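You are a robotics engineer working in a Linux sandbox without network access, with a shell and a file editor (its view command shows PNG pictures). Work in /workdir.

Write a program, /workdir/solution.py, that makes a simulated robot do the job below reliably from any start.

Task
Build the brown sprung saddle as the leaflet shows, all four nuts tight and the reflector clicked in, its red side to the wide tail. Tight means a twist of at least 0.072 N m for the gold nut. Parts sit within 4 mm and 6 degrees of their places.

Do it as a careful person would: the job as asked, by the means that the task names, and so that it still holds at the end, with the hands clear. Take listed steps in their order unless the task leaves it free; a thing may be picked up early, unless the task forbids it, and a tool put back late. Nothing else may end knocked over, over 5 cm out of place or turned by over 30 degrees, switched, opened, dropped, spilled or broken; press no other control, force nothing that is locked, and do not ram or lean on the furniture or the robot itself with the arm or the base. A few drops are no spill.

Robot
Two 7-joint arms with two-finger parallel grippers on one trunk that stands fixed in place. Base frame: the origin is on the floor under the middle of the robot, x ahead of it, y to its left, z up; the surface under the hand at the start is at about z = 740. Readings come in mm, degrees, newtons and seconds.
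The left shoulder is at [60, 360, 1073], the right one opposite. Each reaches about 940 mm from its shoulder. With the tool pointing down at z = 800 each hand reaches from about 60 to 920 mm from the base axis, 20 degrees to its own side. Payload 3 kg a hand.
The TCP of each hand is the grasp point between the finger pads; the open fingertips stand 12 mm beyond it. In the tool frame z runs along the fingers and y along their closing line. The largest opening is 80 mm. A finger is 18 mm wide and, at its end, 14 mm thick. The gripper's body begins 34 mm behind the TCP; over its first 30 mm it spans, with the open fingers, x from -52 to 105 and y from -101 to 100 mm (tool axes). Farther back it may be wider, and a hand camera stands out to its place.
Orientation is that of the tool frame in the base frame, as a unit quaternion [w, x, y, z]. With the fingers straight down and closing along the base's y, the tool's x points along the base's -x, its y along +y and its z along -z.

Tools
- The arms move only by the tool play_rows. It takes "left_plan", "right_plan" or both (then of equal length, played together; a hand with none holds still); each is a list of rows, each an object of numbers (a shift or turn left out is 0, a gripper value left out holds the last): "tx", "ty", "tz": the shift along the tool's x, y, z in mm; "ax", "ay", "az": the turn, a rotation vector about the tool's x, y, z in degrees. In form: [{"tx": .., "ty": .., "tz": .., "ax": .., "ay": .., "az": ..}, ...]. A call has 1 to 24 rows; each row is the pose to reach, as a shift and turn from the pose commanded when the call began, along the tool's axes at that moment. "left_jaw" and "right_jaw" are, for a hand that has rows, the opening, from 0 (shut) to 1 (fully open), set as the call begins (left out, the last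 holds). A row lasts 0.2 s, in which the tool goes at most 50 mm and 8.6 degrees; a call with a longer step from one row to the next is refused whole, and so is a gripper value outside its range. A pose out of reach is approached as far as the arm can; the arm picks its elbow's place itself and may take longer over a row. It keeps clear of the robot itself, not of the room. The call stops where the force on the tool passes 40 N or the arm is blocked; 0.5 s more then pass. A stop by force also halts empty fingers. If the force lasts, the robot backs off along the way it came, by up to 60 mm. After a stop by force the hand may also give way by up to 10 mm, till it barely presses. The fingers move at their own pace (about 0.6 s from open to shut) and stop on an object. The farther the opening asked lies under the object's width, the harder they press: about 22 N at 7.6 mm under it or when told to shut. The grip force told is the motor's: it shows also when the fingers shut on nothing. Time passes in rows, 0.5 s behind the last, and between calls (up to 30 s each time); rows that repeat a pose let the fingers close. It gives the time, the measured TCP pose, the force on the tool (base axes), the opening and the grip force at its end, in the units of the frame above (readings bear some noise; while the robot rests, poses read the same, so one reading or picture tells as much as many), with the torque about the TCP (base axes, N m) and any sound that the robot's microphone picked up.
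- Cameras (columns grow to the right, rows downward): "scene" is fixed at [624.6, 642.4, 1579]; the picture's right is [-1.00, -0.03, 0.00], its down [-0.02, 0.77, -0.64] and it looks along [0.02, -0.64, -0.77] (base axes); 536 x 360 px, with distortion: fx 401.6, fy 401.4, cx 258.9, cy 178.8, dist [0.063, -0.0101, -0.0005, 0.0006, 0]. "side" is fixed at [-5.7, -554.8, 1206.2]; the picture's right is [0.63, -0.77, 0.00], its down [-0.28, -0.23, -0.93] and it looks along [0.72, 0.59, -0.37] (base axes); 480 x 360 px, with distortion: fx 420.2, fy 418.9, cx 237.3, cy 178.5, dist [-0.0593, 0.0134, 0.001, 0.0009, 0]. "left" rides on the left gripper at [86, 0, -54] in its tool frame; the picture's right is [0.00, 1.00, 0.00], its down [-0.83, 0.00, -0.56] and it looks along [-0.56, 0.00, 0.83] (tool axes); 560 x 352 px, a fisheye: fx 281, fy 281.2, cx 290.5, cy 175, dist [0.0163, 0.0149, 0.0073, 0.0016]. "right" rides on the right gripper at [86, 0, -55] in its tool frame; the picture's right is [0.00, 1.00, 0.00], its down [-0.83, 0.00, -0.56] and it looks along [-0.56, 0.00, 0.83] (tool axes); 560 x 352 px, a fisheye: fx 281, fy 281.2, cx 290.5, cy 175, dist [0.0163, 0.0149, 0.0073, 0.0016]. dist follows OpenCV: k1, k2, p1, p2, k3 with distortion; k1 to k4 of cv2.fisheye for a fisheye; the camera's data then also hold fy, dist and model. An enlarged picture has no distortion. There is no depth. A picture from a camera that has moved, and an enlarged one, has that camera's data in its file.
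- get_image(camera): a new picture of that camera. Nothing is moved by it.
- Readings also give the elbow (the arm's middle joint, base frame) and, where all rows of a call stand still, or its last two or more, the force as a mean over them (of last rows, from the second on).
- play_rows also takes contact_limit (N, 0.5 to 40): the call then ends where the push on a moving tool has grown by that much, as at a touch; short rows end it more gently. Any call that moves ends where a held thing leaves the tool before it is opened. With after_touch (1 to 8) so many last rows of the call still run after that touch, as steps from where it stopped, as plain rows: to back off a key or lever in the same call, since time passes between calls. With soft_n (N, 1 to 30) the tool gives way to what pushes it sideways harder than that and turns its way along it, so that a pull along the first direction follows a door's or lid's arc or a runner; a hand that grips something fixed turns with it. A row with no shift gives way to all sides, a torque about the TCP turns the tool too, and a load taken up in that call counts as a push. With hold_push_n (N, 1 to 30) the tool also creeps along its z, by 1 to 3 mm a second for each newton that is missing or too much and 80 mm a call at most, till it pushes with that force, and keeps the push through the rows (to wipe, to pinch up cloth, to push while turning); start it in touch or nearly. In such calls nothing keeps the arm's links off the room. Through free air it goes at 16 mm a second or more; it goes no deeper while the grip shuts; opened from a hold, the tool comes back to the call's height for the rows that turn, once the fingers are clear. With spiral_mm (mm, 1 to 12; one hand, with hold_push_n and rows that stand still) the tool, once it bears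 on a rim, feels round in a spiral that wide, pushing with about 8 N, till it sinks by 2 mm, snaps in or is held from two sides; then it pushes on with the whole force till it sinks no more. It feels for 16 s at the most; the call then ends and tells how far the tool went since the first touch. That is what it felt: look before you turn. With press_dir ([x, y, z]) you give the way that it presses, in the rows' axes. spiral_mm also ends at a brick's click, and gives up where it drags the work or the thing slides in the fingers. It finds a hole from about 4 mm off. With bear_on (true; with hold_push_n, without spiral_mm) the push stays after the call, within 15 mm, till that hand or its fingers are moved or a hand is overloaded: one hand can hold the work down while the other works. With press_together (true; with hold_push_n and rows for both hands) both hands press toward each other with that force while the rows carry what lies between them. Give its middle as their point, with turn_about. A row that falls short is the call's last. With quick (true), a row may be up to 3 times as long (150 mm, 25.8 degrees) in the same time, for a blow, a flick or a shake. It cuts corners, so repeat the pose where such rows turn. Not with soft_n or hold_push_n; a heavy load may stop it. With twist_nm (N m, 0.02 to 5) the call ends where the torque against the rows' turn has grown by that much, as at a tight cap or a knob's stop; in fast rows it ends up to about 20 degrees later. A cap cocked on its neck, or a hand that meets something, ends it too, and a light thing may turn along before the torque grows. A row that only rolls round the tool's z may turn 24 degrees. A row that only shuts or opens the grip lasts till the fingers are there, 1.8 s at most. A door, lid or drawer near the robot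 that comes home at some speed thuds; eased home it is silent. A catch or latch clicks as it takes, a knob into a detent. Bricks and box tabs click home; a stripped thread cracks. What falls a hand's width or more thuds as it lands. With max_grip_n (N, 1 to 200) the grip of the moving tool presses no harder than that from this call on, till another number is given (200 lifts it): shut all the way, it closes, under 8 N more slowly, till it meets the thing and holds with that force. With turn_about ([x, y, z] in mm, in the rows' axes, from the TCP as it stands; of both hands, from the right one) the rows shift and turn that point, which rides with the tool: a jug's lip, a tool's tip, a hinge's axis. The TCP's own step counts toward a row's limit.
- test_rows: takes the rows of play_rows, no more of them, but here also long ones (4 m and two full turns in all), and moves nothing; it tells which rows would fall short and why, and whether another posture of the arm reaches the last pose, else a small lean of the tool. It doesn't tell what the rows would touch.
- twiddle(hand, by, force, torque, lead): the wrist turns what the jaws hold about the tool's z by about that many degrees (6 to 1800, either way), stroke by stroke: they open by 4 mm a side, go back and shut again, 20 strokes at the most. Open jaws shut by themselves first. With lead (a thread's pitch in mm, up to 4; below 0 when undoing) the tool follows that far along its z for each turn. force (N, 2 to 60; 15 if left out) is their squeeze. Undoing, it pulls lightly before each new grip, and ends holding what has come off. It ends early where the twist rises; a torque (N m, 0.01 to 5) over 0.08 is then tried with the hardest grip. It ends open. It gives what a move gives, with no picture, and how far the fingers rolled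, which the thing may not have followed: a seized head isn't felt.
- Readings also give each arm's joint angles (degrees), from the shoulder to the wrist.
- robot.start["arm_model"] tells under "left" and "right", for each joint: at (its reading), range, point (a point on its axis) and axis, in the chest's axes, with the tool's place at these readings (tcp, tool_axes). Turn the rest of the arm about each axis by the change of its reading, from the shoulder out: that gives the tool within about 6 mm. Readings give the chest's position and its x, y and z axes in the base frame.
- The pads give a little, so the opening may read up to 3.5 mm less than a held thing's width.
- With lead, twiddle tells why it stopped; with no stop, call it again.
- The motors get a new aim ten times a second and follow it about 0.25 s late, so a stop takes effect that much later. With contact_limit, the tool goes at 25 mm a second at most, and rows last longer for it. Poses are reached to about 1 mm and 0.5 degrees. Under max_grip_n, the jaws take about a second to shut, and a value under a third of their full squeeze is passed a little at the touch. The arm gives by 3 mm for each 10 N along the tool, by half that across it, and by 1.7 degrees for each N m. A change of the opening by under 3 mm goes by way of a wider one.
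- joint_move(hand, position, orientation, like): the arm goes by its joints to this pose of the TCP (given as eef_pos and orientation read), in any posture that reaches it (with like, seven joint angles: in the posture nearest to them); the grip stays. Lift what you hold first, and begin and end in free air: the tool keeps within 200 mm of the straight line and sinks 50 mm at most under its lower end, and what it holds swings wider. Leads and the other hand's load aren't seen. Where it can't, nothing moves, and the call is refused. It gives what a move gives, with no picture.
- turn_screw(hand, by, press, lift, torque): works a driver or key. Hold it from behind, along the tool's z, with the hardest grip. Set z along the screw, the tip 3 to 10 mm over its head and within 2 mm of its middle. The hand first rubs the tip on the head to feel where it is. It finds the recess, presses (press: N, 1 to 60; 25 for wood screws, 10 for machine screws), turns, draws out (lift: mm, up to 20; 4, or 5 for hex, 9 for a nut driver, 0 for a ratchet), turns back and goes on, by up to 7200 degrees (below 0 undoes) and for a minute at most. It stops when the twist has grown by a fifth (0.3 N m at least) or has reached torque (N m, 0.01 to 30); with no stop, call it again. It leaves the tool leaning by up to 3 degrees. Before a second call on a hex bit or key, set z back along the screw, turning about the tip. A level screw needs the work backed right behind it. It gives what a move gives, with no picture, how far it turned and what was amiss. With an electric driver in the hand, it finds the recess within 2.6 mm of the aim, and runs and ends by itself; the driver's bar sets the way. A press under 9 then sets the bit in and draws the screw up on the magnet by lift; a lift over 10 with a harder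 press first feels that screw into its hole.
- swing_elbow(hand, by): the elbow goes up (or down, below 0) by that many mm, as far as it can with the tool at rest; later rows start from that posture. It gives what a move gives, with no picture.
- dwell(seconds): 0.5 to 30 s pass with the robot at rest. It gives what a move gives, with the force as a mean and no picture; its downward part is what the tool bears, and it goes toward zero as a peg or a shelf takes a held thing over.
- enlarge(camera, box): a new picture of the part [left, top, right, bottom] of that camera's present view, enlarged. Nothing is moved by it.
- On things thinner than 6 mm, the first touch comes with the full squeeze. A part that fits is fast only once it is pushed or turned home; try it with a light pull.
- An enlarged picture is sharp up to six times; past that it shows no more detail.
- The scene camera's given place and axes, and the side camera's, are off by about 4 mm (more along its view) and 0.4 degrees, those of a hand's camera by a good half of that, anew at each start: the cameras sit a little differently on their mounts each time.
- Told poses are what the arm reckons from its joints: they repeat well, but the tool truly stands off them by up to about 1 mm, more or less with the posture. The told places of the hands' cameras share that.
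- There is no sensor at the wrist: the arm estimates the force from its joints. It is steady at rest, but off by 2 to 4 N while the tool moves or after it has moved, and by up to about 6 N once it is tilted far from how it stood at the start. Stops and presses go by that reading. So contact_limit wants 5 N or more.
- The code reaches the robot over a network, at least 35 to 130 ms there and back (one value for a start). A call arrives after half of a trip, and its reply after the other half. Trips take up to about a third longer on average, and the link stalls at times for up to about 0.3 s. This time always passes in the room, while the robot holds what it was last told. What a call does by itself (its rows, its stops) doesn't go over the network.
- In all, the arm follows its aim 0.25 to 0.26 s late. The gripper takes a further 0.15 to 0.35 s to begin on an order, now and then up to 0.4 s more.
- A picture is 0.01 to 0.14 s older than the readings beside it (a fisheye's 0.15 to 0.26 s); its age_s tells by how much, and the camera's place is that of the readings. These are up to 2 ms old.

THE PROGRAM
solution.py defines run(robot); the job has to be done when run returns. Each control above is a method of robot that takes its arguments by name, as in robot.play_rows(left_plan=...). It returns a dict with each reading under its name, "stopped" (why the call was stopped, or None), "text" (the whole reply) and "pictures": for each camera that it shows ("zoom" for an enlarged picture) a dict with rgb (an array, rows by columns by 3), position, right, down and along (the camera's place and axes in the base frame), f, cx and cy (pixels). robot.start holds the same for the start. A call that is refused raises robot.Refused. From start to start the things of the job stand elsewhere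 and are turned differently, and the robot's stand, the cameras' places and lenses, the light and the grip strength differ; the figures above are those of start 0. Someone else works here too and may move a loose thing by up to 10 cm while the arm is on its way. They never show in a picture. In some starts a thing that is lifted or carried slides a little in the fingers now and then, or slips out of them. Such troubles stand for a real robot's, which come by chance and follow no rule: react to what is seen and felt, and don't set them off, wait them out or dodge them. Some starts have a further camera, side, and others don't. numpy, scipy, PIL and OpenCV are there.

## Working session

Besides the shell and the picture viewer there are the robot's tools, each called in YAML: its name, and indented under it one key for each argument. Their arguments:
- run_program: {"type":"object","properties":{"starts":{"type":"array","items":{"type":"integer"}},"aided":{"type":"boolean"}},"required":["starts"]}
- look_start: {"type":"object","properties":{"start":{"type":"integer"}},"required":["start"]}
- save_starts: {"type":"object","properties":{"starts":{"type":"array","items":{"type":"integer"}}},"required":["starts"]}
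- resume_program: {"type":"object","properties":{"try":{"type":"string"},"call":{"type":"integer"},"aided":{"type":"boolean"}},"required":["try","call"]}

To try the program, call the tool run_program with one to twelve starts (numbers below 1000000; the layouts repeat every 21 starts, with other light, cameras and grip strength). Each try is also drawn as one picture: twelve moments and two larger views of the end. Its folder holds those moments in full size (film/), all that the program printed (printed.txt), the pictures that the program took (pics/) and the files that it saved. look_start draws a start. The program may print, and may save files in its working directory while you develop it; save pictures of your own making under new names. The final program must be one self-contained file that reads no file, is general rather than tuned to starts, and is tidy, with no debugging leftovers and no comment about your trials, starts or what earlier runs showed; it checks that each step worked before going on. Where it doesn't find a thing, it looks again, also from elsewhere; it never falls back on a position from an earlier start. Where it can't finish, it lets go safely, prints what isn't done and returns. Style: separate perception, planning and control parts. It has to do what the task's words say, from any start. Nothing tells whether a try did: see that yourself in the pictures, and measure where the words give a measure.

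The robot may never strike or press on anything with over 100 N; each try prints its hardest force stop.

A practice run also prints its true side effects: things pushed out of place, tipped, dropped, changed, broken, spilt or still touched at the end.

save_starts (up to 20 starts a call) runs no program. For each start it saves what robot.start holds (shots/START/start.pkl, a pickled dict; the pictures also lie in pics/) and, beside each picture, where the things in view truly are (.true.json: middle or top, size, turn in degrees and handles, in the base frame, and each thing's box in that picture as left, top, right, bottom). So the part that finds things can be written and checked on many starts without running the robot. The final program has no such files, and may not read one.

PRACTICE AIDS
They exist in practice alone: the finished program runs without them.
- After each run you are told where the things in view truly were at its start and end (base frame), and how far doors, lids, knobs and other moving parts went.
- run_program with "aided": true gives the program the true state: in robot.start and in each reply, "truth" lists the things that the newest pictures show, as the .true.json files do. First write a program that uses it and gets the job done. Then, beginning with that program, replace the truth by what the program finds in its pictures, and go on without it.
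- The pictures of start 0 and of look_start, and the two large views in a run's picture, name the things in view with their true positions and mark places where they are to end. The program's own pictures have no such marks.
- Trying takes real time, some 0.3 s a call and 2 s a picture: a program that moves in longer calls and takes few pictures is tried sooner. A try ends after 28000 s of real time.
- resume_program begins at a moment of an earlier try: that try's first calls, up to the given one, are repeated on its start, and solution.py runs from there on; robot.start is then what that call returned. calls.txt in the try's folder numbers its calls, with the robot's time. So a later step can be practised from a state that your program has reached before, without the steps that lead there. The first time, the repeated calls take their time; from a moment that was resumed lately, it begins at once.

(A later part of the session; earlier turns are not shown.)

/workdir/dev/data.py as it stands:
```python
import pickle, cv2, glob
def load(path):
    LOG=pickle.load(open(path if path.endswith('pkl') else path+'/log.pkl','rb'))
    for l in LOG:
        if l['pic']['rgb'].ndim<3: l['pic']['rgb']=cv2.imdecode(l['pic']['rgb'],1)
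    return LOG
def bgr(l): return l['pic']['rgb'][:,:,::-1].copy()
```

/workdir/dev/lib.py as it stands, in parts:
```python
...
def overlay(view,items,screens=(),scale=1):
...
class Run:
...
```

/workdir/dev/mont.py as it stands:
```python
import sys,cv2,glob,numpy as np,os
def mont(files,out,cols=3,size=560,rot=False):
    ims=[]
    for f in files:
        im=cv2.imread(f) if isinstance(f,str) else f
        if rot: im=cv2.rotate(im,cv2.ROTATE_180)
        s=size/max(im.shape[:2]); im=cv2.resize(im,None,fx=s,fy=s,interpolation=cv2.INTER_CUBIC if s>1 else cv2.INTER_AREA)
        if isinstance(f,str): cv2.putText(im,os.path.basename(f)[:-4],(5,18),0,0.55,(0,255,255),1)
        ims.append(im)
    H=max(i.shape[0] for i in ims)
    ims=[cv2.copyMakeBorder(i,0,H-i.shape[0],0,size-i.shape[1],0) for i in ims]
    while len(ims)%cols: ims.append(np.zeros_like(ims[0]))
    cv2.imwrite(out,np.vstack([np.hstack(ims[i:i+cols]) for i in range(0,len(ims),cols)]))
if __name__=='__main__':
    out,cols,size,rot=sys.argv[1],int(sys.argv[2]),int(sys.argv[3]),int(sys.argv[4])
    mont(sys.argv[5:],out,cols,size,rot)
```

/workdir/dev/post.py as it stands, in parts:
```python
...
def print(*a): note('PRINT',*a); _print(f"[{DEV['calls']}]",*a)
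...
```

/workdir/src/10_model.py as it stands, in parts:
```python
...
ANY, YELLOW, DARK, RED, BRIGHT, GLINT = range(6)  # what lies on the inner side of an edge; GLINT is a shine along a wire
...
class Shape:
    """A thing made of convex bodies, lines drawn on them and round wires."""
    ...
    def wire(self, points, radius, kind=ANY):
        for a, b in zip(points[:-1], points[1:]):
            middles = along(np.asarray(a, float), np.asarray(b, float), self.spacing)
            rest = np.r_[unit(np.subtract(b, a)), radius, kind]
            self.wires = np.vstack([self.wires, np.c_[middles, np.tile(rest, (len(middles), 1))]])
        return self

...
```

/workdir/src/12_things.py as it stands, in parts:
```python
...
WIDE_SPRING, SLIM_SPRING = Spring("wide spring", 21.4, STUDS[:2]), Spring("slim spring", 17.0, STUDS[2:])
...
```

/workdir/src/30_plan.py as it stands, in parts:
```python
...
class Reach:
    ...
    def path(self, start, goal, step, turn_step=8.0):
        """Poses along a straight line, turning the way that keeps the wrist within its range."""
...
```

```bash
cd /workdir; grep -v "reply \[" runs/015_start5/dev.txt | cut -c1-200 | sed -n '108,150p'; echo ======; grep -v "reply \[" runs/015_start3/dev.txt | cut -c1-200 | head -110
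```

```text
[95 213s] #59 fit_part/inspect 0s wide spring [481.3  -4.6 859.6] tilt 1 sup 0.16 err [1.3 0.4 6.6] truetilt 0 moved [ 0.4 -0.3 -1.5]
[95 213s] #60 spot_parts/inspect 4s 
        slim spring [476.9  -6.2 851.5] tilt 2 sup 0.17 err [-13.1  93.8  76.5] truetilt 0
[99 221s] #61 fit_part/inspect 0s slim spring [ 490.4 -100.4  776.1] tilt 1 sup 0.45 err [ 0.4 -0.4  1.1] truetilt 0 moved [ 0.3 -0.5 -0.9]
[99 221s] #62 spot_parts/inspect 4s 
        large cap [ 547.5 -152.7  761.4] tilt 30 sup 0.20 err [  47.5 -462.7   -2.6] truetilt 0
        slim spring [ 490.4 -100.4  776.1] tilt 1 sup 0.45 err [ 0.4 -0.4  1.1] truetilt 0
[116 251s] #63 spot_parts/_chart 39s 
        large cap [499.9 309.5 765.2] tilt 2 sup 0.63 err [-0.1 -0.5  1.2] truetilt 0
        large cap [410.  385.2 758.9] tilt 2 sup 0.63 err [ 0.  -0.8  0.9] truetilt 0
        small cap [358.5  95.7 747.8] tilt 2 sup 0.62 err [0.5 0.7 1.8] truetilt 0
        small cap [ 617.4 -253.   759. ] tilt 1 sup 0.59 err [-0.6  1.   1. ] truetilt 0
        small cap [804.  513.  749.3] tilt 157 sup 0.34 err [446.  418.    3.3] truetilt 0
        large cap [730.3 516.7 743.6] tilt 3 sup 0.29 err [230.3 206.7 -20.4] truetilt 0
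        small cap [771.8 496.8 743.7] tilt 25 sup 0.38 err [413.8 401.8  -2.3] truetilt 0
        large cap [679.3 497.  757. ] tilt 25 sup 0.27 err [179.3 187.   -7. ] truetilt 0
        rail frame [616.7 295.2 765.6] tilt 0 sup 0.69 err [-0.8  0.2  1.6] truetilt 0 dyaw 0
        slim spring [488.7 -97.7 777.6] tilt 0 sup 0.35 err [-1.3  2.3  2.6] truetilt 0
        slim spring [ 492.9 -290.2  777.3] tilt 1 sup 0.27 err [-0.1  1.8  2.3] truetilt 0
        nut [ 548.1 -137.5  766. ] tilt 5 sup 0.48 err [-1.9  2.5 -2. ] truetilt 0 dyaw -5
        nut [ 600.6 -137.9  766.8] tilt 4 sup 0.46 err [-1.4  2.1 -1.2] truetilt 0 dyaw -1
        nut [833.8 504.9 750.4] tilt 25 sup 0.22 err [231.8 644.9 -17.6] truetilt 0 dyaw 22
        nut [ 548.7 -193.4  767.6] tilt 7 sup 0.48 err [-1.3  1.6 -0.4] truetilt 0 dyaw 0
        nut [748.3 489.  742.6] tilt 157 sup 0.27 err [146.3 629.  -25.4] truetilt 0 dyaw -2
        nut [ 602.7 -195.5  765.8] tilt 177 sup 0.47 err [ 0.7 -0.5 -2.2] truetilt 0 dyaw 28
        reflector [691.8  28.6 762.9] tilt 8 sup 0.39 err [281.8 158.6  -9.1] truetilt 0 dyaw -105
        reflector [450.8 -56.3 775.3] tilt 6 sup 0.25 err [40.8 73.7  3.3] truetilt 0 dyaw 141
[133 307s] #64 spot_parts/_chart 31s 
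        small cap [358.8  93.9 749.4] tilt 13 sup 0.71 err [ 0.8 -1.1  3.4] truetilt 0
        large cap [411.1 384.6 756.5] tilt 6 sup 0.66 err [ 1.1 -1.4 -1.5] truetilt 0
        small cap [ 618.9 -253.9  758.7] tilt 6 sup 0.62 err [0.9 0.1 0.7] truetilt 0
        large cap [501.3 309.3 763.1] tilt 6 sup 0.66 err [ 1.3 -0.7 -0.9] truetilt 0
        small cap [740.9 514.9 741.2] tilt 20 sup 0.22 err [382.9 419.9  -4.8] truetilt 0
        large cap [691.7 513.9 748. ] tilt 34 sup 0.24 err [191.7 203.9 -16. ] truetilt 0
        small cap [815.4 511.8 740.6] tilt 35 sup 0.30 err [457.4 416.8  -5.4] truetilt 0
        large cap [762.3 502.4 748.8] tilt 30 sup 0.36 err [262.3 192.4 -15.2] truetilt 0
        rail frame [617.6 294.7 763.7] tilt 0 sup 0.76 err [ 0.1 -0.2 -0.3] truetilt 0 dyaw -0
        slim spring [ 490.8 -100.3  777.3] tilt 2 sup 0.30 err [ 0.8 -0.3  2.3] truetilt 0
        slim spring [ 492.8 -291.4  775.8] tilt 2 sup 0.26 err [-0.2  0.6  0.8] truetilt 0
        nut [ 550.8 -193.1  763.1] tilt 177 sup 0.48 err [ 0.8  1.9 -4.9] truetilt 0 dyaw 25
        nut [ 550.8 -139.9  767.8] tilt 0 sup 0.53 err [ 0.8  0.1 -0.2] truetilt 0 dyaw -1
        nut [ 603.  -193.8  767. ] tilt 7 sup 0.48 err [ 1.   1.2 -1. ] truetilt 0 dyaw -23
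        nut [ 602.8 -139.7  768.4] tilt 3 sup 0.51 err [0.8 0.3 0.4] truetilt 0 dyaw -8
======
[4 4s] #0 find_saddle/find_work 2s [687.8 -56.9 826.7] [ 0.2 -0.2 -3. ]
[4 4s] #1 find_leaflet/find_work 2s [925.7   1.5 739.2] [-0.  -0.3  8.3]
[6 10s] #2 find_mount/calibrate 0s [-1.2 -0.6  1.9] sup 0.81
[14 21s] #3 find_mount/calibrate 0s [ 0.5  2.2 -1.4] sup 0.88
[23 30s] #4 fit_saddle/find_work 0s moved [3.1 7.4 3.4] 3.0 sup 0.59 n 1318 err [0.8 0.5 0.1] yaw 0.0/0.0
[23 30s] #5 spot_parts/_chart 37s 
        small cap [ 809.2 -236.6  762.7] tilt 26 sup 0.72 err [1.2 1.4 0.7] truetilt 30
        small cap [ 650.  -216.9  761.9] tilt 9 sup 0.62 err [1.  1.1 1.9] truetilt 15
        small cap [883.3 403.1 746.1] tilt 136 sup 0.47 err [ 75.3 641.1 -15.9] truetilt 30
        large cap [650.3 260.2 758.6] tilt 8 sup 0.62 err [0.3 0.2 0.6] truetilt 0
        large cap [916.7 405.3 750.3] tilt 45 sup 0.31 err [266.7 145.3  -7.7] truetilt 0
        large cap [566.1 276.  759. ] tilt 7 sup 0.62 err [0.1 0.  1. ] truetilt 0
        rail frame [767.1 195.3 763.6] tilt 0 sup 0.71 err [-0.4  0.4 -0.4] truetilt 0 dyaw 0
        slim spring [ 545.8 -335.9  774.9] tilt 0 sup 0.47 err [ 0.8  1.1 -0.1] truetilt 0
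        slim spring [ 567.8 -282.1  775.7] tilt 0 sup 0.43 err [0.8 0.9 0.7] truetilt 0
        slim spring [ 815.5 -266.9  779. ] tilt 8 sup 0.10 err [248.5  16.1   4. ] truetilt 0
        wide spring [507.  180.  762.9] tilt 3 sup 0.23 err [-1.   0.  -0.1] truetilt 0
        wide spring [595.9 111.8 776. ] tilt 1 sup 0.22 err [-0.1  0.8  1. ] truetilt 0
        nut [838.6 420.4 746.6] tilt 0 sup 0.18 err [ 86.6 660.4 -21.4] truetilt 0 dyaw 10
        nut [ 701.1 -238.9  768.6] tilt 0 sup 0.57 err [1.1 1.1 0.6] truetilt 0 dyaw 0
        nut [ 754.1 -238.5  767.3] tilt 1 sup 0.56 err [ 2.1  1.5 -0.7] truetilt 0 dyaw 1
        nut [ 753.3 -293.9  768. ] tilt 2 sup 0.55 err [ 1.3  1.1 -0. ] truetilt 0 dyaw 7
        nut [ 701.9 -294.1  762.8] tilt 159 sup 0.60 err [ 1.9  0.9 -5.2] truetilt 0 dyaw -12
        nut [943.7 399.5 749.9] tilt 168 sup 0.36 err [191.7 639.5 -18.1] truetilt 0 dyaw -28
        nut [844.1 402.3 743.6] tilt 167 sup 0.24 err [ 92.1 642.3 -24.4] truetilt 0 dyaw 2
        nut [950.2 412.9 722.7] tilt 177 sup 0.52 err [198.2 652.9 -45.3] truetilt 0 dyaw -22
        reflector [475.1 301.  755.3] tilt 22 sup 0.27 err [-281.9  678.   -16.7] truetilt 0 dyaw 139
        reflector [ 758.6 -376.2  771.4] tilt 1 sup 0.78 err [ 1.6  0.8 -0.6] truetilt 0 dyaw 0
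        reflector [ 613.5 -155.8  773.8] tilt 14 sup 0.26 err [-143.5  221.2    1.8] truetilt 0 dyaw 21
        reflector [973.8 393.8 755.5] tilt 10 sup 0.36 err [216.8 770.8 -16.5] truetilt 0 dyaw 55
        reflector [ 717.2 -160.3  779.9] tilt 3 sup 0.28 err [-39.8 216.7   7.9] truetilt 0 dyaw 55
[23 30s] ========= wide spring [-60.  55.  23.]
[23 30s] #6 plan_pick/planned 1s [507.  180.  762.9] cost 0.1 right lean 3 turn 7 str 626 griplean 0 skew 0 spare False
[23 30s] #7 plan_pick/planned 1s [595.9 111.8 776. ] cost 1.7 right lean 1 turn -40 str 631 griplean 0 skew 0 spare False
[27 64s] #8 fit_part/inspect 0s wide spring [508.5 181.3 765. ] tilt 1 sup 0.31 err [0.5 1.3 2. ] truetilt 0 moved [1.5 1.2 2.2]
[27 64s] #9 spot_parts/inspect 6s 
        large cap [560.  271.5 765.6] tilt 2 sup 0.80 err [-6.  -4.5  7.6] truetilt 0
        wide spring [508.3 181.4 765.2] tilt 1 sup 0.32 err [0.3 1.4 2.2] truetilt 0
        slim spring [584.4 116.9 782.9] tilt 1 sup 0.26 err [ 17.4 399.9   7.9] truetilt 0
        reflector [530.3 229.1 765.3] tilt 2 sup 0.34 err [-226.7  606.1   -6.7] truetilt 0 dyaw -40
[27 64s] #10 plan_pick/planned 1s [508.3 181.4 765.2] cost 0.2 right lean 1 turn 5 str 621 griplean 0 skew 0 spare False
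[29 73s] #11 fit_part/pick_up 0s wide spring [508.1 181.2 765.2] tilt 1 sup 0.21 err [0.1 1.2 2.2] truetilt 0 moved [-0.1 -0.2 -0. ]
[31 76s]    ease True short [-0.6 -0.4  0.3] F [2.2, -0.6, 3.3] w 54.9
[32 78s]    jaws 40.9 grip 39.6 F [2.8, 0.0, 3.2] off [-0.6 -0.4  0.3]
[37 86s] #12 fit_held/line_up 1s moved [-2.   0.  -1.8] axis [-0.  1.  0.] wide spring [636.6 -18.8 936.7] tilt 1 sup 0.21 err [2.6 0.2 4.7] truetilt 1
[37 86s] #13 fit_saddle/line_up 0s moved [-0.2 -0.4  0. ] -0.1 sup 0.48 n 390 err [0.6 0.1 0.1] yaw -0.1/0.0
[39 92s]    ease False short [0.8 1.2 7. ] F [0.3, 0.7, 0.3] w 40.9
[40 94s]    ease False short [0.6 0.2 7.1] F [1.5, 1.0, 0.8] w 40.9
[41 97s]    ease True short [-0.1 -0.8 -0.4] F [2.4, 1.0, -0.6] w 40.9
[45 101s] #14 fit_held/line_up 1s moved [-0.2  0.   0.1] axis [ 0.   0.2 -0. ] wide spring [634.3 -20.1 934.1] tilt 0 sup 0.20 err [ 2.3 -0.1  4.1] truetilt 1
[45 101s] #15 fit_saddle/line_up 0s moved [0.  0.4 0.2] 0.1 sup 0.47 n 389 err [0.6 0.5 0.3] yaw 0.0/0.0
[47 108s]    ease False short [0.6 0.4 6.3] F [2.4, -0.3, 0.9] w 40.9
[48 108s]    ease False short [0.4 0.6 6.3] F [0.6, -1.1, 9.9] w 40.9
[49 112s]    ease False short [-1.7 -0.9 -6.9] F [3.7, -0.4, -1.1] w 40.9
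[53 117s] #16 fit_held/line_up 0s moved [-0.1  0.   0.1] axis [ 0.  0. -0.] wide spring [635.8 -18.8 934.4] tilt 0 sup 0.19 err [2.8 0.2 4.4] truetilt 1
[53 117s] #17 fit_saddle/line_up 0s moved [-0.7 -0.3 -0.1] 0.3 sup 0.49 n 390 err [-0.1  0.2  0.1] yaw 0.4/0.0
[55 123s]    ease False short [1.1 0.1 6.7] F [2.7, -1.7, 2.6] w 40.9
[56 124s]    ease False short [1.  0.4 6.5] F [4.3, -2.5, 13.6] w 40.9
[57 127s]    ease False short [-2.  -0.5 -6.5] F [2.0, -1.2, -0.7] w 40.9
[61 132s] #18 fit_held/line_up 1s moved [-0.1  0.   0.1] axis [ 0.  0. -0.] wide spring [633.2 -19.5 933.8] tilt 0 sup 0.19 err [2.2 0.5 3.8] truetilt 1
[61 132s] #19 fit_saddle/line_up 0s moved [-0.7  0.3 -0.2] 0.7 sup 0.49 n 392 err [ 0.3 -0.5 -0.1] yaw 1.1/1.0
[63 138s]    ease False short [1.1 0.5 6.6] F [2.6, -1.6, 1.4] w 40.9
[64 139s]    ease False short [1.1 0.7 6.6] F [4.6, -1.1, 10.2] w 40.9
[65 142s]    ease False short [-1.6 -0.1 -6.3] F [2.1, -2.1, -1.7] w 40.9
[65 142s] PRINT wide spring: it does not go down onto its seat
[67 148s]    ease False short [0.1 0.1 8.2] F [0.7, 0.4, 1.7] w 40.9
[68 149s]    ease False short [ 0.2 -0.   8.2] F [0.9, 0.0, 0.9] w 40.9
[70 153s] #20 plan_pick/planned 1s [590.2 192.  779.3] cost 0.1 right lean 0 turn 20 str 681 griplean 0 skew 0 spare False
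[74 158s] #21 fit_part/inspect 0s wide spring [587.7 192.1 776.7] tilt 1 sup 0.32 err [-0.3  1.1  1.7] truetilt 0 moved [-2.5  0.1 -2.5]
[74 158s] #22 spot_parts/inspect 7s 
        large cap [649.3 260.3 758.7] tilt 0 sup 0.66 err [-0.7  0.3  0.7] truetilt 0
        large cap [565.8 275.2 760. ] tilt 0 sup 0.78 err [-0.2 -0.8  2. ] truetilt 0
        wide spring [587.7 192.1 776.3] tilt 1 sup 0.33 err [-0.3  1.1  1.3] truetilt 0
        slim spring [593.4 116.5 779.6] tilt 1 sup 0.26 err [ 26.4 399.5   4.6] truetilt 0
[74 158s] #23 plan_pick/planned 0s [587.7 192.1 776.3] cost 0.1 right lean 1 turn 37 str 682 griplean 0 skew 0 spare False
[76 167s] #24 fit_part/pick_up 0s wide spring [588.2 192.4 776.3] tilt 1 sup 0.23 err [0.2 1.4 1.3] truetilt 0 moved [0.4 0.3 0. ]
[78 170s]    ease True short [-0.5 -0.2  0.5] F [-0.1, -0.5, 1.0] w 54.9
[79 172s]    jaws 42.2 grip 39.9 F [0.5, -0.2, 1.1] off [-0.5 -0.4  0.3]
[84 179s] #25 fit_held/line_up 0s moved [-1.1 -0.1 -3. ] axis [0.1 1.1 0. ] wide spring [645.3 -14.5 937.8] tilt 1 sup 0.21 err [1.3 1.5 4.8] truetilt 1
[84 179s] #26 fit_saddle/line_up 0s moved [-1.   0.5 -0.3] 0.8 sup 0.48 n 452 err [ 0.2  0.  -0.4] yaw 2.0/2.0
[86 186s]    ease False short [0.1 0.8 7.4] F [1.9, -0.9, 0.1] w 42.2
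[87 187s]    ease False short [0.5 0.2 7.4] F [2.1, -0.3, 0.7] w 42.2
[88 190s]    ease True short [-1.1 -0.4 -0.6] F [1.2, 1.4, -2.0] w 42.2
[88 190s] PRINT wide spring: it cannot be lined up with its seat
[90 196s]    ease False short [-1.1 -0.4  8.4] F [3.0, -0.7, 0.5] w 42.2
[91 198s]    ease False short [-0.8 -0.1  8.3] F [1.8, 0.1, 0.4] w 42.2
[93 201s] #27 plan_pick/planned 0s [589.2 192.  779.4] cost 0.1 right lean 0 turn 40 str 680 griplean 0 skew 0 spare False
[97 205s] #28 fit_part/inspect 0s wide spring [587.2 191.7 776.5] tilt 1 sup 0.33 err [0.2 0.7 1.5] truetilt 0 moved [-2.  -0.3 -2.9]
[97 205s] #29 spot_parts/inspect 8s 
        large cap [565.9 275.2 759.7] tilt 0 sup 0.78 err [-0.1 -0.8  1.7] truetilt 0
        large cap [649.6 260.3 758.4] tilt 0 sup 0.67 err [-0.4  0.3  0.4] truetilt 0
        wide spring [587.3 191.7 776.1] tilt 1 sup 0.34 err [0.3 0.7 1.1] truetilt 0
        slim spring [593.3 117.1 777.6] tilt 1 sup 0.30 err [ 26.3 400.1   2.6] truetilt 0
[97 205s] #30 plan_pick/planned 1s [587.3 191.7 776.1] cost 0.1 right lean 1 turn 33 str 682 griplean 0 skew 0 spare False
[99 215s] #31 fit_part/pick_up 0s wide spring [587.2 191.9 776.1] tilt 1 sup 0.21 err [0.2 0.9 1.1] truetilt 0 moved [-0.1  0.2  0. ]
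[101 219s]    ease True short [0.2 0.1 0.5] F [2.4, -1.2, 2.3] w 54.9
[102 220s]    jaws 42.2 grip 39.7 F [3.0, -1.9, 2.5] off [-0.2 -0.2  0.5]
[107 228s] #32 fit_held/line_up 0s moved [-2.  -0.  -2.6] axis [-0.   0.4  0. ] wide spring [640.8 -16.2 937.2] tilt 0 sup 0.21 err [1.8 0.8 4.2] truetilt 1
[107 228s] #33 fit_saddle/line_up 0s moved [-0.2  0.1  0. ] 0.5 sup 0.50 n 470 err [ 1.   0.1 -0.4] yaw 2.4/2.0
[109 234s]    ease False short [0.5 0.  6.8] F [3.0, 0.6, 1.7] w 42.2
[110 235s]    ease False short [0.6 0.1 6.8] F [3.6, 0.7, 11.8] w 42.2
[111 238s]    ease False short [-1.1 -0.3 -6.7] F [1.9, -0.7, -2.1] w 42.2
[111 238s] PRINT wide spring: it cannot be lined up with its seat
[113 244s]    ease False short [-1.1 -0.1  8.4] F [2.2, 3.5, 0.4] w 42.2
[114 245s]    ease False short [-0.2  0.7  8.2] F [3.1, 2.2, 0.5] w 42.2
[116 249s] #34 plan_pick/planned 0s [589.8 193.8 779.3] cost 0.1 right lean 0 turn 30 str 681 griplean 0 skew 0 spare False
[120 253s] #35 fit_part/inspect 0s wide spring [587.4 193.5 775.9] tilt 1 sup 0.34 err [0.4 1.5 0.9] truetilt 0 moved [-2.5 -0.3 -3.3]
[120 253s] #36 spot_parts/inspect 7s 
        large cap [650.  260.8 758. ] tilt 0 sup 0.61 err [-0.   0.8 -0. ] truetilt 0
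        large cap [565.5 272.4 762.8] tilt 1 sup 0.70 err [-0.5 -3.6  4.8] truetilt 0
```

```bash
cd /workdir; cat dev/post.py dev/lib.py dev/frozen.py dev/build.py
```

```text
import pickle,time,sys,traceback,base64,zlib
np.set_printoptions(precision=1,suppress=True,linewidth=200)
DEV=dict(calls=0,t=0.,truth=[],log=[],moves=[],text=[],depth=0,checks={})
NAMES={'wide coil spring':WIDE_SPRING,'slim coil spring':SLIM_SPRING,'large spring cap':LARGE_CAP,'small spring cap':SMALL_CAP,'rail frame':RAIL,'gold nut':NUT,'tail reflector':REFLECTOR}
def note(*a): DEV['text'].append(f"[{DEV['calls']} {DEV['t']:.0f}s] "+' '.join(map(str,a)))
_print=print
def print(*a): note('PRINT',*a); _print(f"[{DEV['calls']}]",*a)
_hs=hand_shape
def hand_shape(o):
    s=_hs(o); _HANDS[id(s)]=o; return s
class Spy:
    def __init__(s,r): s._r=r; s.start=r.start; s.Refused=r.Refused
    def __getattr__(s,name):
        def call(**kw):
            r=getattr(s._r,name)(**kw)
            DEV['calls']+=1; DEV['t']=r.get('time',DEV['t'])
            if r.get('truth') and name in('enlarge','get_image'): DEV['truth']=r['truth']
            extra=[l for l in r['text'].split('\n') if not l.startswith(('stops so far','left_','right_','chest','time'))] if name=='play_rows' else []
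            if r.get('stopped') or extra: note('    reply',[e[:150] for e in extra],r.get('stopped') if r.get('stopped') not in extra else '',{k:v for k,v in kw.items() if 'plan' not in k})
            DEV['moves'].append((DEV['calls'],name,{k:(v[-1],len(v)) if 'plan' in k else v for k,v in kw.items()},{k:v for k,v in r.items() if k not in('pictures','text','truth')}))
            return r
        return call
def vs_truth(kind,at):
    T=[t for t in DEV['truth'] if NAMES.get(t['name']) is kind]
    if not T: return ''
    c=at[:3,3]+(at[:3,:3]@[-2.5,0,6] if kind is RAIL else 0); t=min(T,key=lambda t:np.linalg.norm(c-t['centre']))
    y=f" dyaw {wrapped(heading(at[:3,0])-t['yaw']-90,60 if kind is NUT else 360):.0f}" if kind in(RAIL,NUT,REFLECTOR) else ''
    return f" err {c-t['centre']} truetilt {t['tilt']}{y}"
def show(p,T=np.eye(4)): return f"{p.kind.name} {(T@p.at)[:3,3]} tilt {angle((T@p.at)[:3,2],UP):.0f} sup {p.support:.2f}{vs_truth(p.kind,T@p.at)}"
def tool_text(arm,T): return f"{arm.name} lean {angle(T[:3,2],-UP):.0f} turn {sum(arm.reach.turn(T)):.0f} str {arm.reach.stretch(T):.0f}"
def spy(name,say):
    f=globals()[name]
    def g(*a,**k):
        if DEV['depth']: return f(*a,**k)
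        args=freeze(a); DEV['depth']+=1; t0=time.process_time()
        try: r=f(*a,**k)
        finally: DEV['depth']-=1
        DEV['log'].append(dict(f=name,by=sys._getframe(1).f_code.co_name,call=DEV['calls'],args=args,out=freeze(r),truth=DEV['truth']))
        note(f"#{len(DEV['log'])-1} {name}/{DEV['log'][-1]['by']} {time.process_time()-t0:.0f}s",say(r,*a)); return r
    globals()[name]=g
def saddle_text(r,sc,*a):
    t=[t for t in DEV['truth'] if t['name']=='brown saddle']
    return f"moved {(r.at-sc.saddle)[:3,3]} {rotvec(r.at@inverse(sc.saddle))[2]:.1f} sup {r.support:.2f} n {r.count}"+(f" err {r.at[:3,3]-t[0]['centre']-[0,0,5]} yaw {rotvec(r.at)[2]:.1f}/{t[0]['yaw']+90}" if t else '')
spy('find_saddle',lambda r,*a:None if r is None else f"{r[:3,3]} {rotvec(r)}")
spy('find_leaflet',lambda r,*a:None if r is None else f"{r[:3,3]} {rotvec(r)}")
spy('find_mount',lambda r,*a:f"{(r.at-MOUNT)[:3,3]} sup {r.support:.2f}")
spy('spot_parts',lambda r,*a:''.join('\n        '+show(p) for p in r))
spy('fit_part',lambda r,k,g,*a:show(r)+f" moved {(r.at-g)[:3,3]}")
spy('fit_saddle',saddle_text)
spy('fit_held',lambda r,h,*a:f"moved {(r.at-h.at)[:3,3]} axis {rotvec(swing(h.at[:3,2],r.at[:3,2]))} "+show(r,DEV['arm'].at))
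spy('plan_pick',lambda r,arms,sc,p,*a:f"{p.at[:3,3]} "+('NONE' if r is None else f"cost {r.cost:.1f} {tool_text(r.arm,r.tool)} griplean {angle(r.grip[:3,2],-UP):.0f} skew {twist_between(r.tool,r.at@r.grip):.0f} spare {r.spare is not None}"))
spy('plan_strokes',lambda r,arms,sc,n,*a:f"nut z {n.at[2,3]:.2f} "+('NONE' if r is None else f"sweep {r.sweep} cost {r.cost:.1f} {tool_text(r.arm,sc.saddle@n.at@r.grip)}"))
if 'plan_drag' in globals(): spy('plan_drag',lambda r,*a:'NONE' if r is None else f"{tool_text(r.arm,r.start)} by {(r.end-r.start)[:3,3]} cost {r.cost:.1f}")
def after(cls,name,say):
    f=getattr(cls,name)
    def g(self,*a,**k):
        r=f(self,*a,**k); s=say(r,self,*a)
        if s: note('  ',s)
        return r
    setattr(cls,name,g)
_look=Arm.look
def look(self,*a,**k):
    DEV['arm']=self; aim=self.aim; v=_look(self,*a,**k); tool=v.frame@inverse(self.mount)
    DEV['moves'].append((DEV['calls'],'look',self.name,dict(aim=aim,tool=tool,at=self.at))); return v
Arm.look=look
def last(arm,key): return [m for m in DEV['moves'] if m[1]=='play_rows'][-1][3][arm.name+'_'+key]
after(Arm,'ease',lambda r,s,goal,*a:f"ease {r} short {(s.at-goal)[:3,3]} F {last(s,'contact_force')} w {s.width}")
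after(Arm,'set_jaws',lambda r,s,o:f"jaws {s.width} grip {last(s,'grip_force')} F {last(s,'contact_force')} off {(s.at-s.aim)[:3,3]}" if o==0 else '')
after(Arm,'screw',lambda r,s,ax,by,step,*a:f"screw {by} step {step} got {r:.0f} T {last(s,'torque')[2]} F {last(s,'contact_force')} w {s.width} off {(s.at-s.aim)[:3,3]}" if by>0 or r!=by else '')
_install=Builder.install
def install(self,kind,seat):
    DEV['checks'][DEV['calls']]=freeze(dict(scene=self.scene,arms=self.arms,shunned=self.shunned,surveys=self.surveys))
    note('=========',kind.name,seat[:3,3])
    if STOP_AT is not None and KINDS.index(kind)>=STOP_AT: return False
    return _install(self,kind,seat)
Builder.install=install
STOP_AT=None; RESUME=None; EXTRA=None
_find=Builder.find_work
def find_work(self):
    if RESUME is None: return _find(self)
    S=thaw(pickle.loads(zlib.decompress(base64.b64decode(RESUME))))
    for arm,old in zip(self.arms,S.pop('arms')): vars(arm).update(vars(old))
    vars(self).update(S)
    if EXTRA: EXTRA(self)
Builder.find_work=find_work
_run=run
def run(robot):
    if RESUME is not None:
        DEV['calls']=RESUME_CALL
        pics={n:robot.get_image(camera=n)['pictures'][n] for n in('left','right')}; DEV['calls']+=2
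        robot.start['pictures']=pics; robot.start['arm_model']={n:{'point':[[60,y,0]]} for n,y in(('left',360),('right',-360))}
        robot.start.setdefault('chest position',[0,0,1073.])
    try: _run(Spy(robot))
    except Exception: note(traceback.format_exc()); _print(traceback.format_exc()[-700:])
    finally:
        open('dev.txt','w').write('\n'.join(DEV['text'])+'\n')
        pickle.dump(dict(log=DEV['log'],moves=DEV['moves'],pics=PICS,checks=DEV['checks']),open('log.pkl','wb'))
        _print('calls',DEV['calls'],'time',DEV['t'])
import glob,sys,os
sys.path.insert(0,os.path.dirname(__file__))
for _f in sorted(glob.glob('/workdir/src/*.py')): exec(compile(open(_f).read(),_f,'exec'))
from mont import mont
from data import load
np.set_printoptions(precision=2,suppress=True,linewidth=170)
def told(pic): return pose(pic['position'],np.c_[pic['right'],pic['down'],pic['along']])
def overlay(view,items,screens=(),scale=1):
    im=cv2.resize(view.rgb[:,:,::-1],None,fx=scale,fy=scale,interpolation=cv2.INTER_CUBIC)
    for shape,at in items:
        P,_,_,K=shape.contour(carry(inverse(at),view.eye))
        if not len(P): continue
        P=carry(at,P); s=view.sees(P,screens)
        for (u,v),k in zip((view.pixels(P[s])+.5)*scale-.5,K[s]):
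            cv2.circle(im,(int(u*16),int(v*16)),14,[(0,255,0),(255,0,255),(0,255,255),(255,255,0),(0,0,255),(0,0,255)][k],-1,cv2.LINE_AA,4)
    return im
NAMES={'wide coil spring':WIDE_SPRING,'slim coil spring':SLIM_SPRING,'large spring cap':LARGE_CAP,'small spring cap':SMALL_CAP,'rail frame':RAIL,'gold nut':NUT,'tail reflector':REFLECTOR}
def judge(p,T,c=np.zeros(3)):
    at=p.at[:3,3]+(p.at[:3,:3]@[-2.5,0,6] if p.kind is RAIL else 0)
    T=[t for t in T if t['name'] in NAMES]
    t=min(T,key=lambda t:np.linalg.norm(at-t['centre'])); e=at-t['centre']; tilt=angle(p.at[:3,2],UP)
    if p.kind.look==GLINT: tilt=min(tilt,180-tilt)
    ok='FALSE' if np.linalg.norm(e)>15 else 'KIND' if NAMES[t['name']] is not p.kind else 'POSE' if np.linalg.norm(e)>3.5 or abs(tilt-(min(t['tilt'],180-t['tilt']) if p.kind.look==GLINT else t['tilt']))>8 else 'ok'
    y=''
    if p.kind in (RAIL,REFLECTOR,NUT) and ok!='FALSE' and tilt<45:
        y=wrapped(heading(p.at[:3,0])-t['yaw']-90,60 if p.kind is NUT else 360); ok=ok if abs(y)<8 else 'YAW'; y=f'dyaw {y:.1f}'
    return ok,t,f"{ok:5s} {p.kind.name:11s} sup {p.support:.2f} sc {getattr(p,'score',0):.2f} at {(p.at[:3,3]-c).round()} "+('' if ok=='FALSE' else f"err {e.round(1)} tilt {tilt:.0f}/{t['tilt']} {y}")
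import pickle
exec(open('/workdir/dev/frozen.py').read())
class Run:
    def __init__(s,d):
        d=glob.glob(f'/workdir/runs/{d}*')[0] if not os.path.isdir(d) else d
        vars(s).update(pickle.load(open(d+'/log.pkl','rb')))
    def __getitem__(s,k): return thaw(s.log[k],s.pics)
PICS={}
def _shapes():
    d={n:globals()[n] for n in ('SHELL','RIM','STUDS_SHAPE','WORK_BOARD','LEAFLET')}
    for k in KINDS: d[k.name+'.shape']=k.shape; d[k.name+'.bulk']=k.bulk
    return d
_HANDS={}
def freeze(o):
    if isinstance(o,(list,tuple)): return type(o)(freeze(x) for x in o)
    if isinstance(o,dict): return {k:freeze(v) for k,v in o.items()}
    if isinstance(o,Kind): return {'@':'kind','name':o.name}
    if isinstance(o,Shape):
        for n,s in _shapes().items():
            if s is o: return {'@':'shape','name':n}
        return {'@':'hand','opening':_HANDS.get(id(o),80)}
    if isinstance(o,View):
        p=o.picture
        if '#' not in p:
            p['#']=len(PICS); PICS[p['#']]=dict(p,rgb=cv2.imencode('.jpg',p['rgb'],[cv2.IMWRITE_JPEG_QUALITY,96,cv2.IMWRITE_JPEG_SAMPLING_FACTOR,0x111111])[1])
        return {'@':'view','frame':o.frame,'pic':p['#'],'screens':freeze(o.screens)}
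    if isinstance(o,Scene): return {'@':'scene',**freeze({k:getattr(o,k) for k in('board','saddle','leaflet','loose','fitted')})}
    if isinstance(o,Arm): return {'@':'arm',**freeze({k:v for k,v in vars(o).items() if k not in('robot','camera')})}
    if type(o).__name__ in('Part','Fit','Pick','Strokes','Reach','Drag'): return {'@':'obj','cls':type(o).__name__,**freeze(vars(o))}
    if isinstance(o,Relief): return None
    return o
def thaw(o,pics=None):
    if isinstance(o,(list,tuple)): return type(o)(thaw(x,pics) for x in o)
    if not isinstance(o,dict): return o
    t=o.get('@'); d={k:thaw(v,pics) for k,v in o.items() if k!='@'}
    if t is None: return d
    if t=='kind': return [k for k in KINDS if k.name==d['name']][0]
    if t=='shape': return _shapes()[d['name']]
    if t=='hand': return hand_shape(d['opening'])
    if t=='view':
        p=pics[d['pic']]
        if p['rgb'].ndim<3: p['rgb']=cv2.imdecode(p['rgb'],1)
        return View(d['frame'],p,d['screens'])
    if t=='scene':
        s=Scene(d['board'],d['leaflet']); vars(s).update(d); return s
    x=object.__new__(Arm if t=='arm' else globals()[d.pop('cls')]); vars(x).update(d); return x
"""build.py [dev] [stop=N] [resume=RUNDIR:CALL] [extra=FILE]"""
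import sys,glob,pickle,base64,zlib
opt=dict((a.split('=')+[''])[:2] for a in sys.argv[1:])
s=''.join(open(f).read() for f in sorted(glob.glob('/workdir/src/*.py')))
if opt:
    s+='\n\n'+open('/workdir/dev/frozen.py').read()+open('/workdir/dev/post.py').read()
    if 'stop' in opt: s+=f"STOP_AT={opt['stop']}\n"
    if 'resume' in opt:
        d,c=opt['resume'].split(':'); S=pickle.load(open(d+'/log.pkl','rb'))['checks'][int(c)]
        s+=f"RESUME={base64.b64encode(zlib.compress(pickle.dumps(S)))!r}\nRESUME_CALL={c}\n"
    if 'extra' in opt: s+=open(opt['extra']).read()
compile(s,'solution.py','exec')
open('/workdir/solution.py','w').write(s); print(len(s.split('\n')),'lines')
```

```bash
cd /workdir; cat > /tmp/a.py <<'E'
import sys; sys.path.insert(0,'dev')
from lib import *
ims=[]
for run,ks in (('015_start5',(9,12,36,44,46,48)),('015_start3',(11,12))):
    R=Run(run)
    for k in ks:
        e=R[k]; a=e['args']
        views=a[2] if e['f']=='fit_part' else a[1]
        v=views[0]
        print(run,k,e['f'],v.rgb.shape,v.f,len(views))
        ims.append(v.rgb[:,:,::-1].copy())
mont(ims,'/tmp/m.png',4,(480,420))
E
python3 /tmp/a.py; cat dev/mont.py
```

```text
015_start5 9 fit_part (560, 560, 3) [830.1 830.1] 2
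015_start5 12 fit_part (560, 560, 3) [1070.4 1070.4] 1
015_start5 36 fit_held (560, 560, 3) [640.8 640.8] 2
015_start5 44 fit_held (560, 560, 3) [581.4 581.4] 2
015_start5 46 fit_part (560, 560, 3) [1146.8 1146.8] 1
015_start5 48 fit_part (560, 560, 3) [709.3 709.3] 2
015_start3 11 fit_part (560, 560, 3) [1003.6 1003.6] 1
015_start3 12 fit_held (560, 560, 3) [575.2 575.2] 2
import sys,cv2,glob,numpy as np,os
def mont(files,out,cols=3,size=560,rot=False):
    ims=[]
    for f in files:
        im=cv2.imread(f) if isinstance(f,str) else f
        if rot: im=cv2.rotate(im,cv2.ROTATE_180)
        s=size/max(im.shape[:2]); im=cv2.resize(im,None,fx=s,fy=s,interpolation=cv2.INTER_CUBIC if s>1 else cv2.INTER_AREA)
        if isinstance(f,str): cv2.putText(im,os.path.basename(f)[:-4],(5,18),0,0.55,(0,255,255),1)
        ims.append(im)
    H=max(i.shape[0] for i in ims)
    ims=[cv2.copyMakeBorder(i,0,H-i.shape[0],0,size-i.shape[1],0) for i in ims]
    while len(ims)%cols: ims.append(np.zeros_like(ims[0]))
    cv2.imwrite(out,np.vstack([np.hstack(ims[i:i+cols]) for i in range(0,len(ims),cols)]))
if __name__=='__main__':
    out,cols,size,rot=sys.argv[1],int(sys.argv[2]),int(sys.argv[3]),int(sys.argv[4])
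    mont(sys.argv[5:],out,cols,size,rot)Traceback (most recent call last):
  File "/tmp/a.py", line 12, in <module>
    mont(ims,'/tmp/m.png',4,(480,420))
    ~~~~^^^^^^^^^^^^^^^^^^^^^^^^^^^^^^
  File "/workdir/dev/mont.py", line 7, in mont
    s=size/max(im.shape[:2]); im=cv2.resize(im,None,fx=s,fy=s,interpolation=cv2.INTER_CUBIC if s>1 else cv2.INTER_AREA)
      ~~~~^~~~~~~~~~~~~~~~~~
TypeError: unsupported operand type(s) for /: 'tuple' and 'int'
```

View /tmp/m.png

```text
The path /tmp/m.png does not exist. Please provide a valid path.
```

```bash
cd /workdir; sed -i 's/4,(480,420))/4,480)/' /tmp/a.py; python3 /tmp/a.py >/dev/null
```

```text
(no output)
```

View /tmp/m.png

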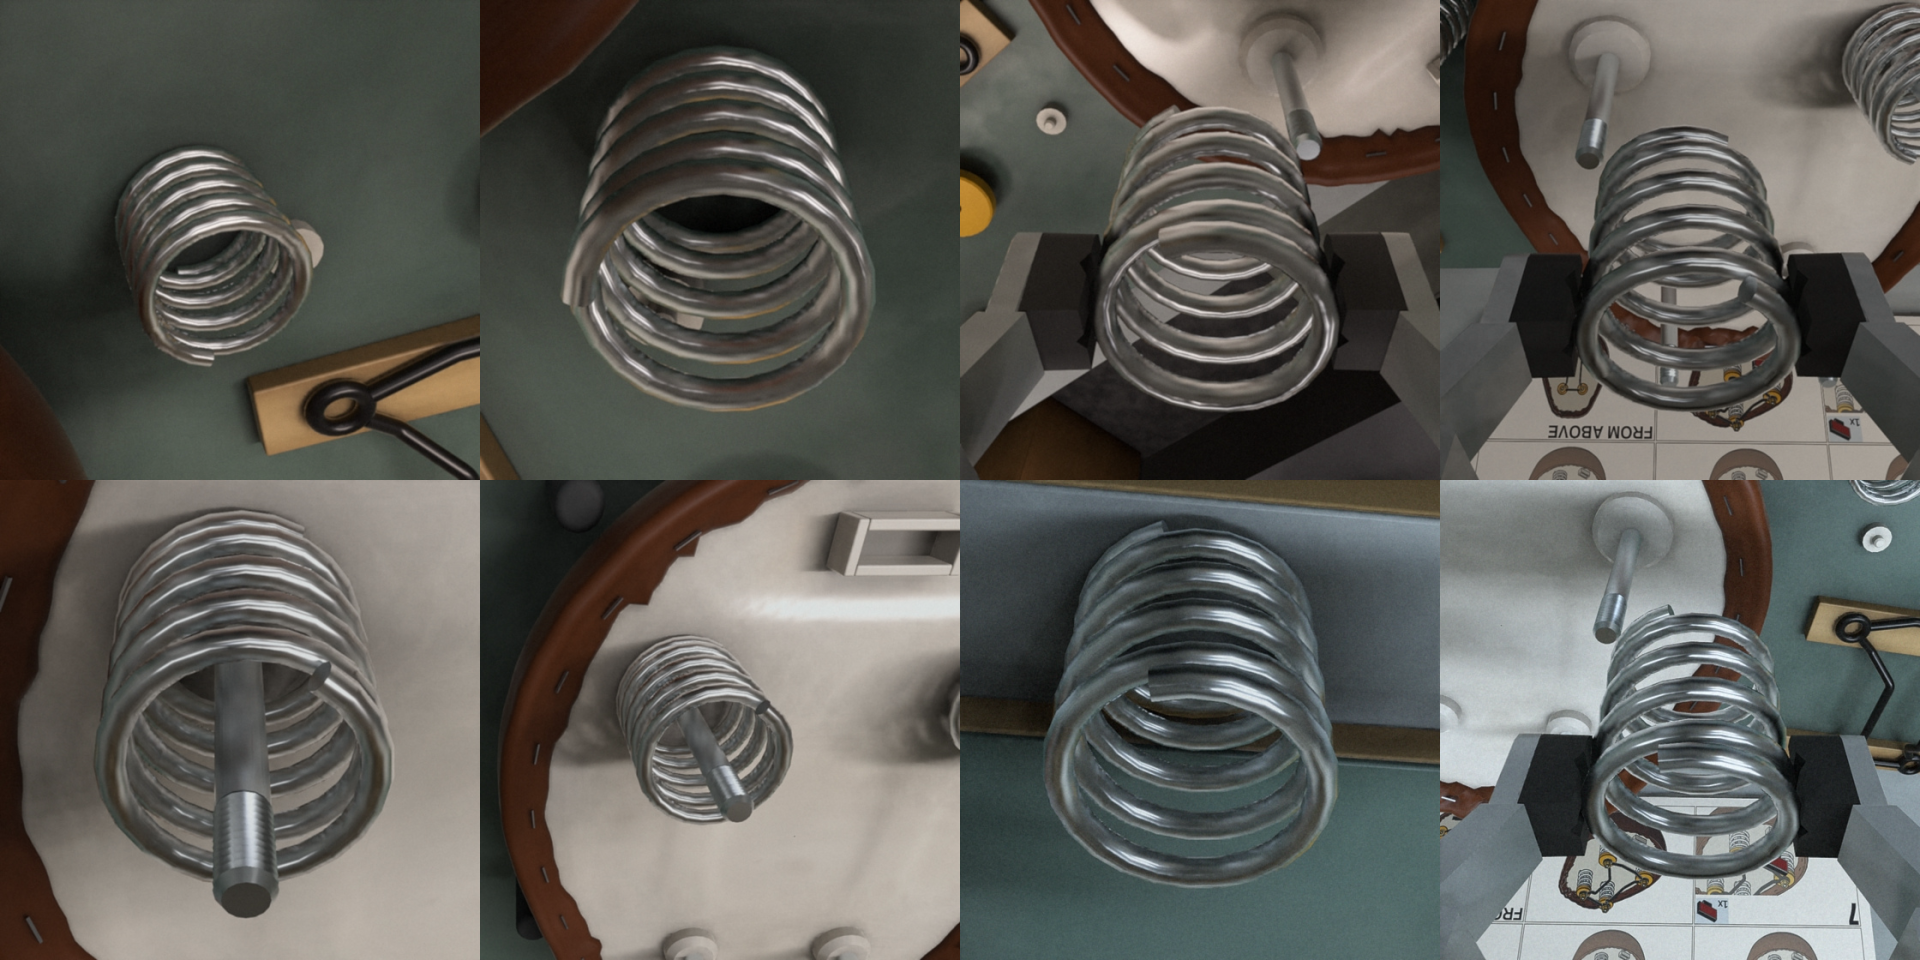

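```bash
cd /workdir; cat > /tmp/a.py <<'E'
import sys; sys.path.insert(0,'dev')
from lib import *
ims=[]
def edge_spring(radius):
    turns = np.linspace(-2.5, 2.5, 101)
    heights = np.interp(turns, [-2.5, -1.73, 1.73, 2.5], [-21.4, -18.4, 18.4, 21.4])
    a = 2 * np.pi * (turns + 2.5)
    return Shape(2.5).wire(np.c_[radius * np.cos(a), radius * np.sin(a), heights], 2.25, ANY)
S=edge_spring(21.4-2.45)
for run,ks in (('015_start5',(9,12,36,44,46,48)),('015_start3',(11,12))):
    R=Run(run)
    for k in ks:
        e=R[k]; a=e['args']
        views=a[2] if e['f']=='fit_part' else a[1]
        v=views[0]
        ims.append(overlay(v,[(S,e['out'].at),(WIDE_SPRING.shape,e['out'].at)]))
mont(ims,'/tmp/m.png',4,480)
E
python3 /tmp/a.py
```

```text
(no output)
```

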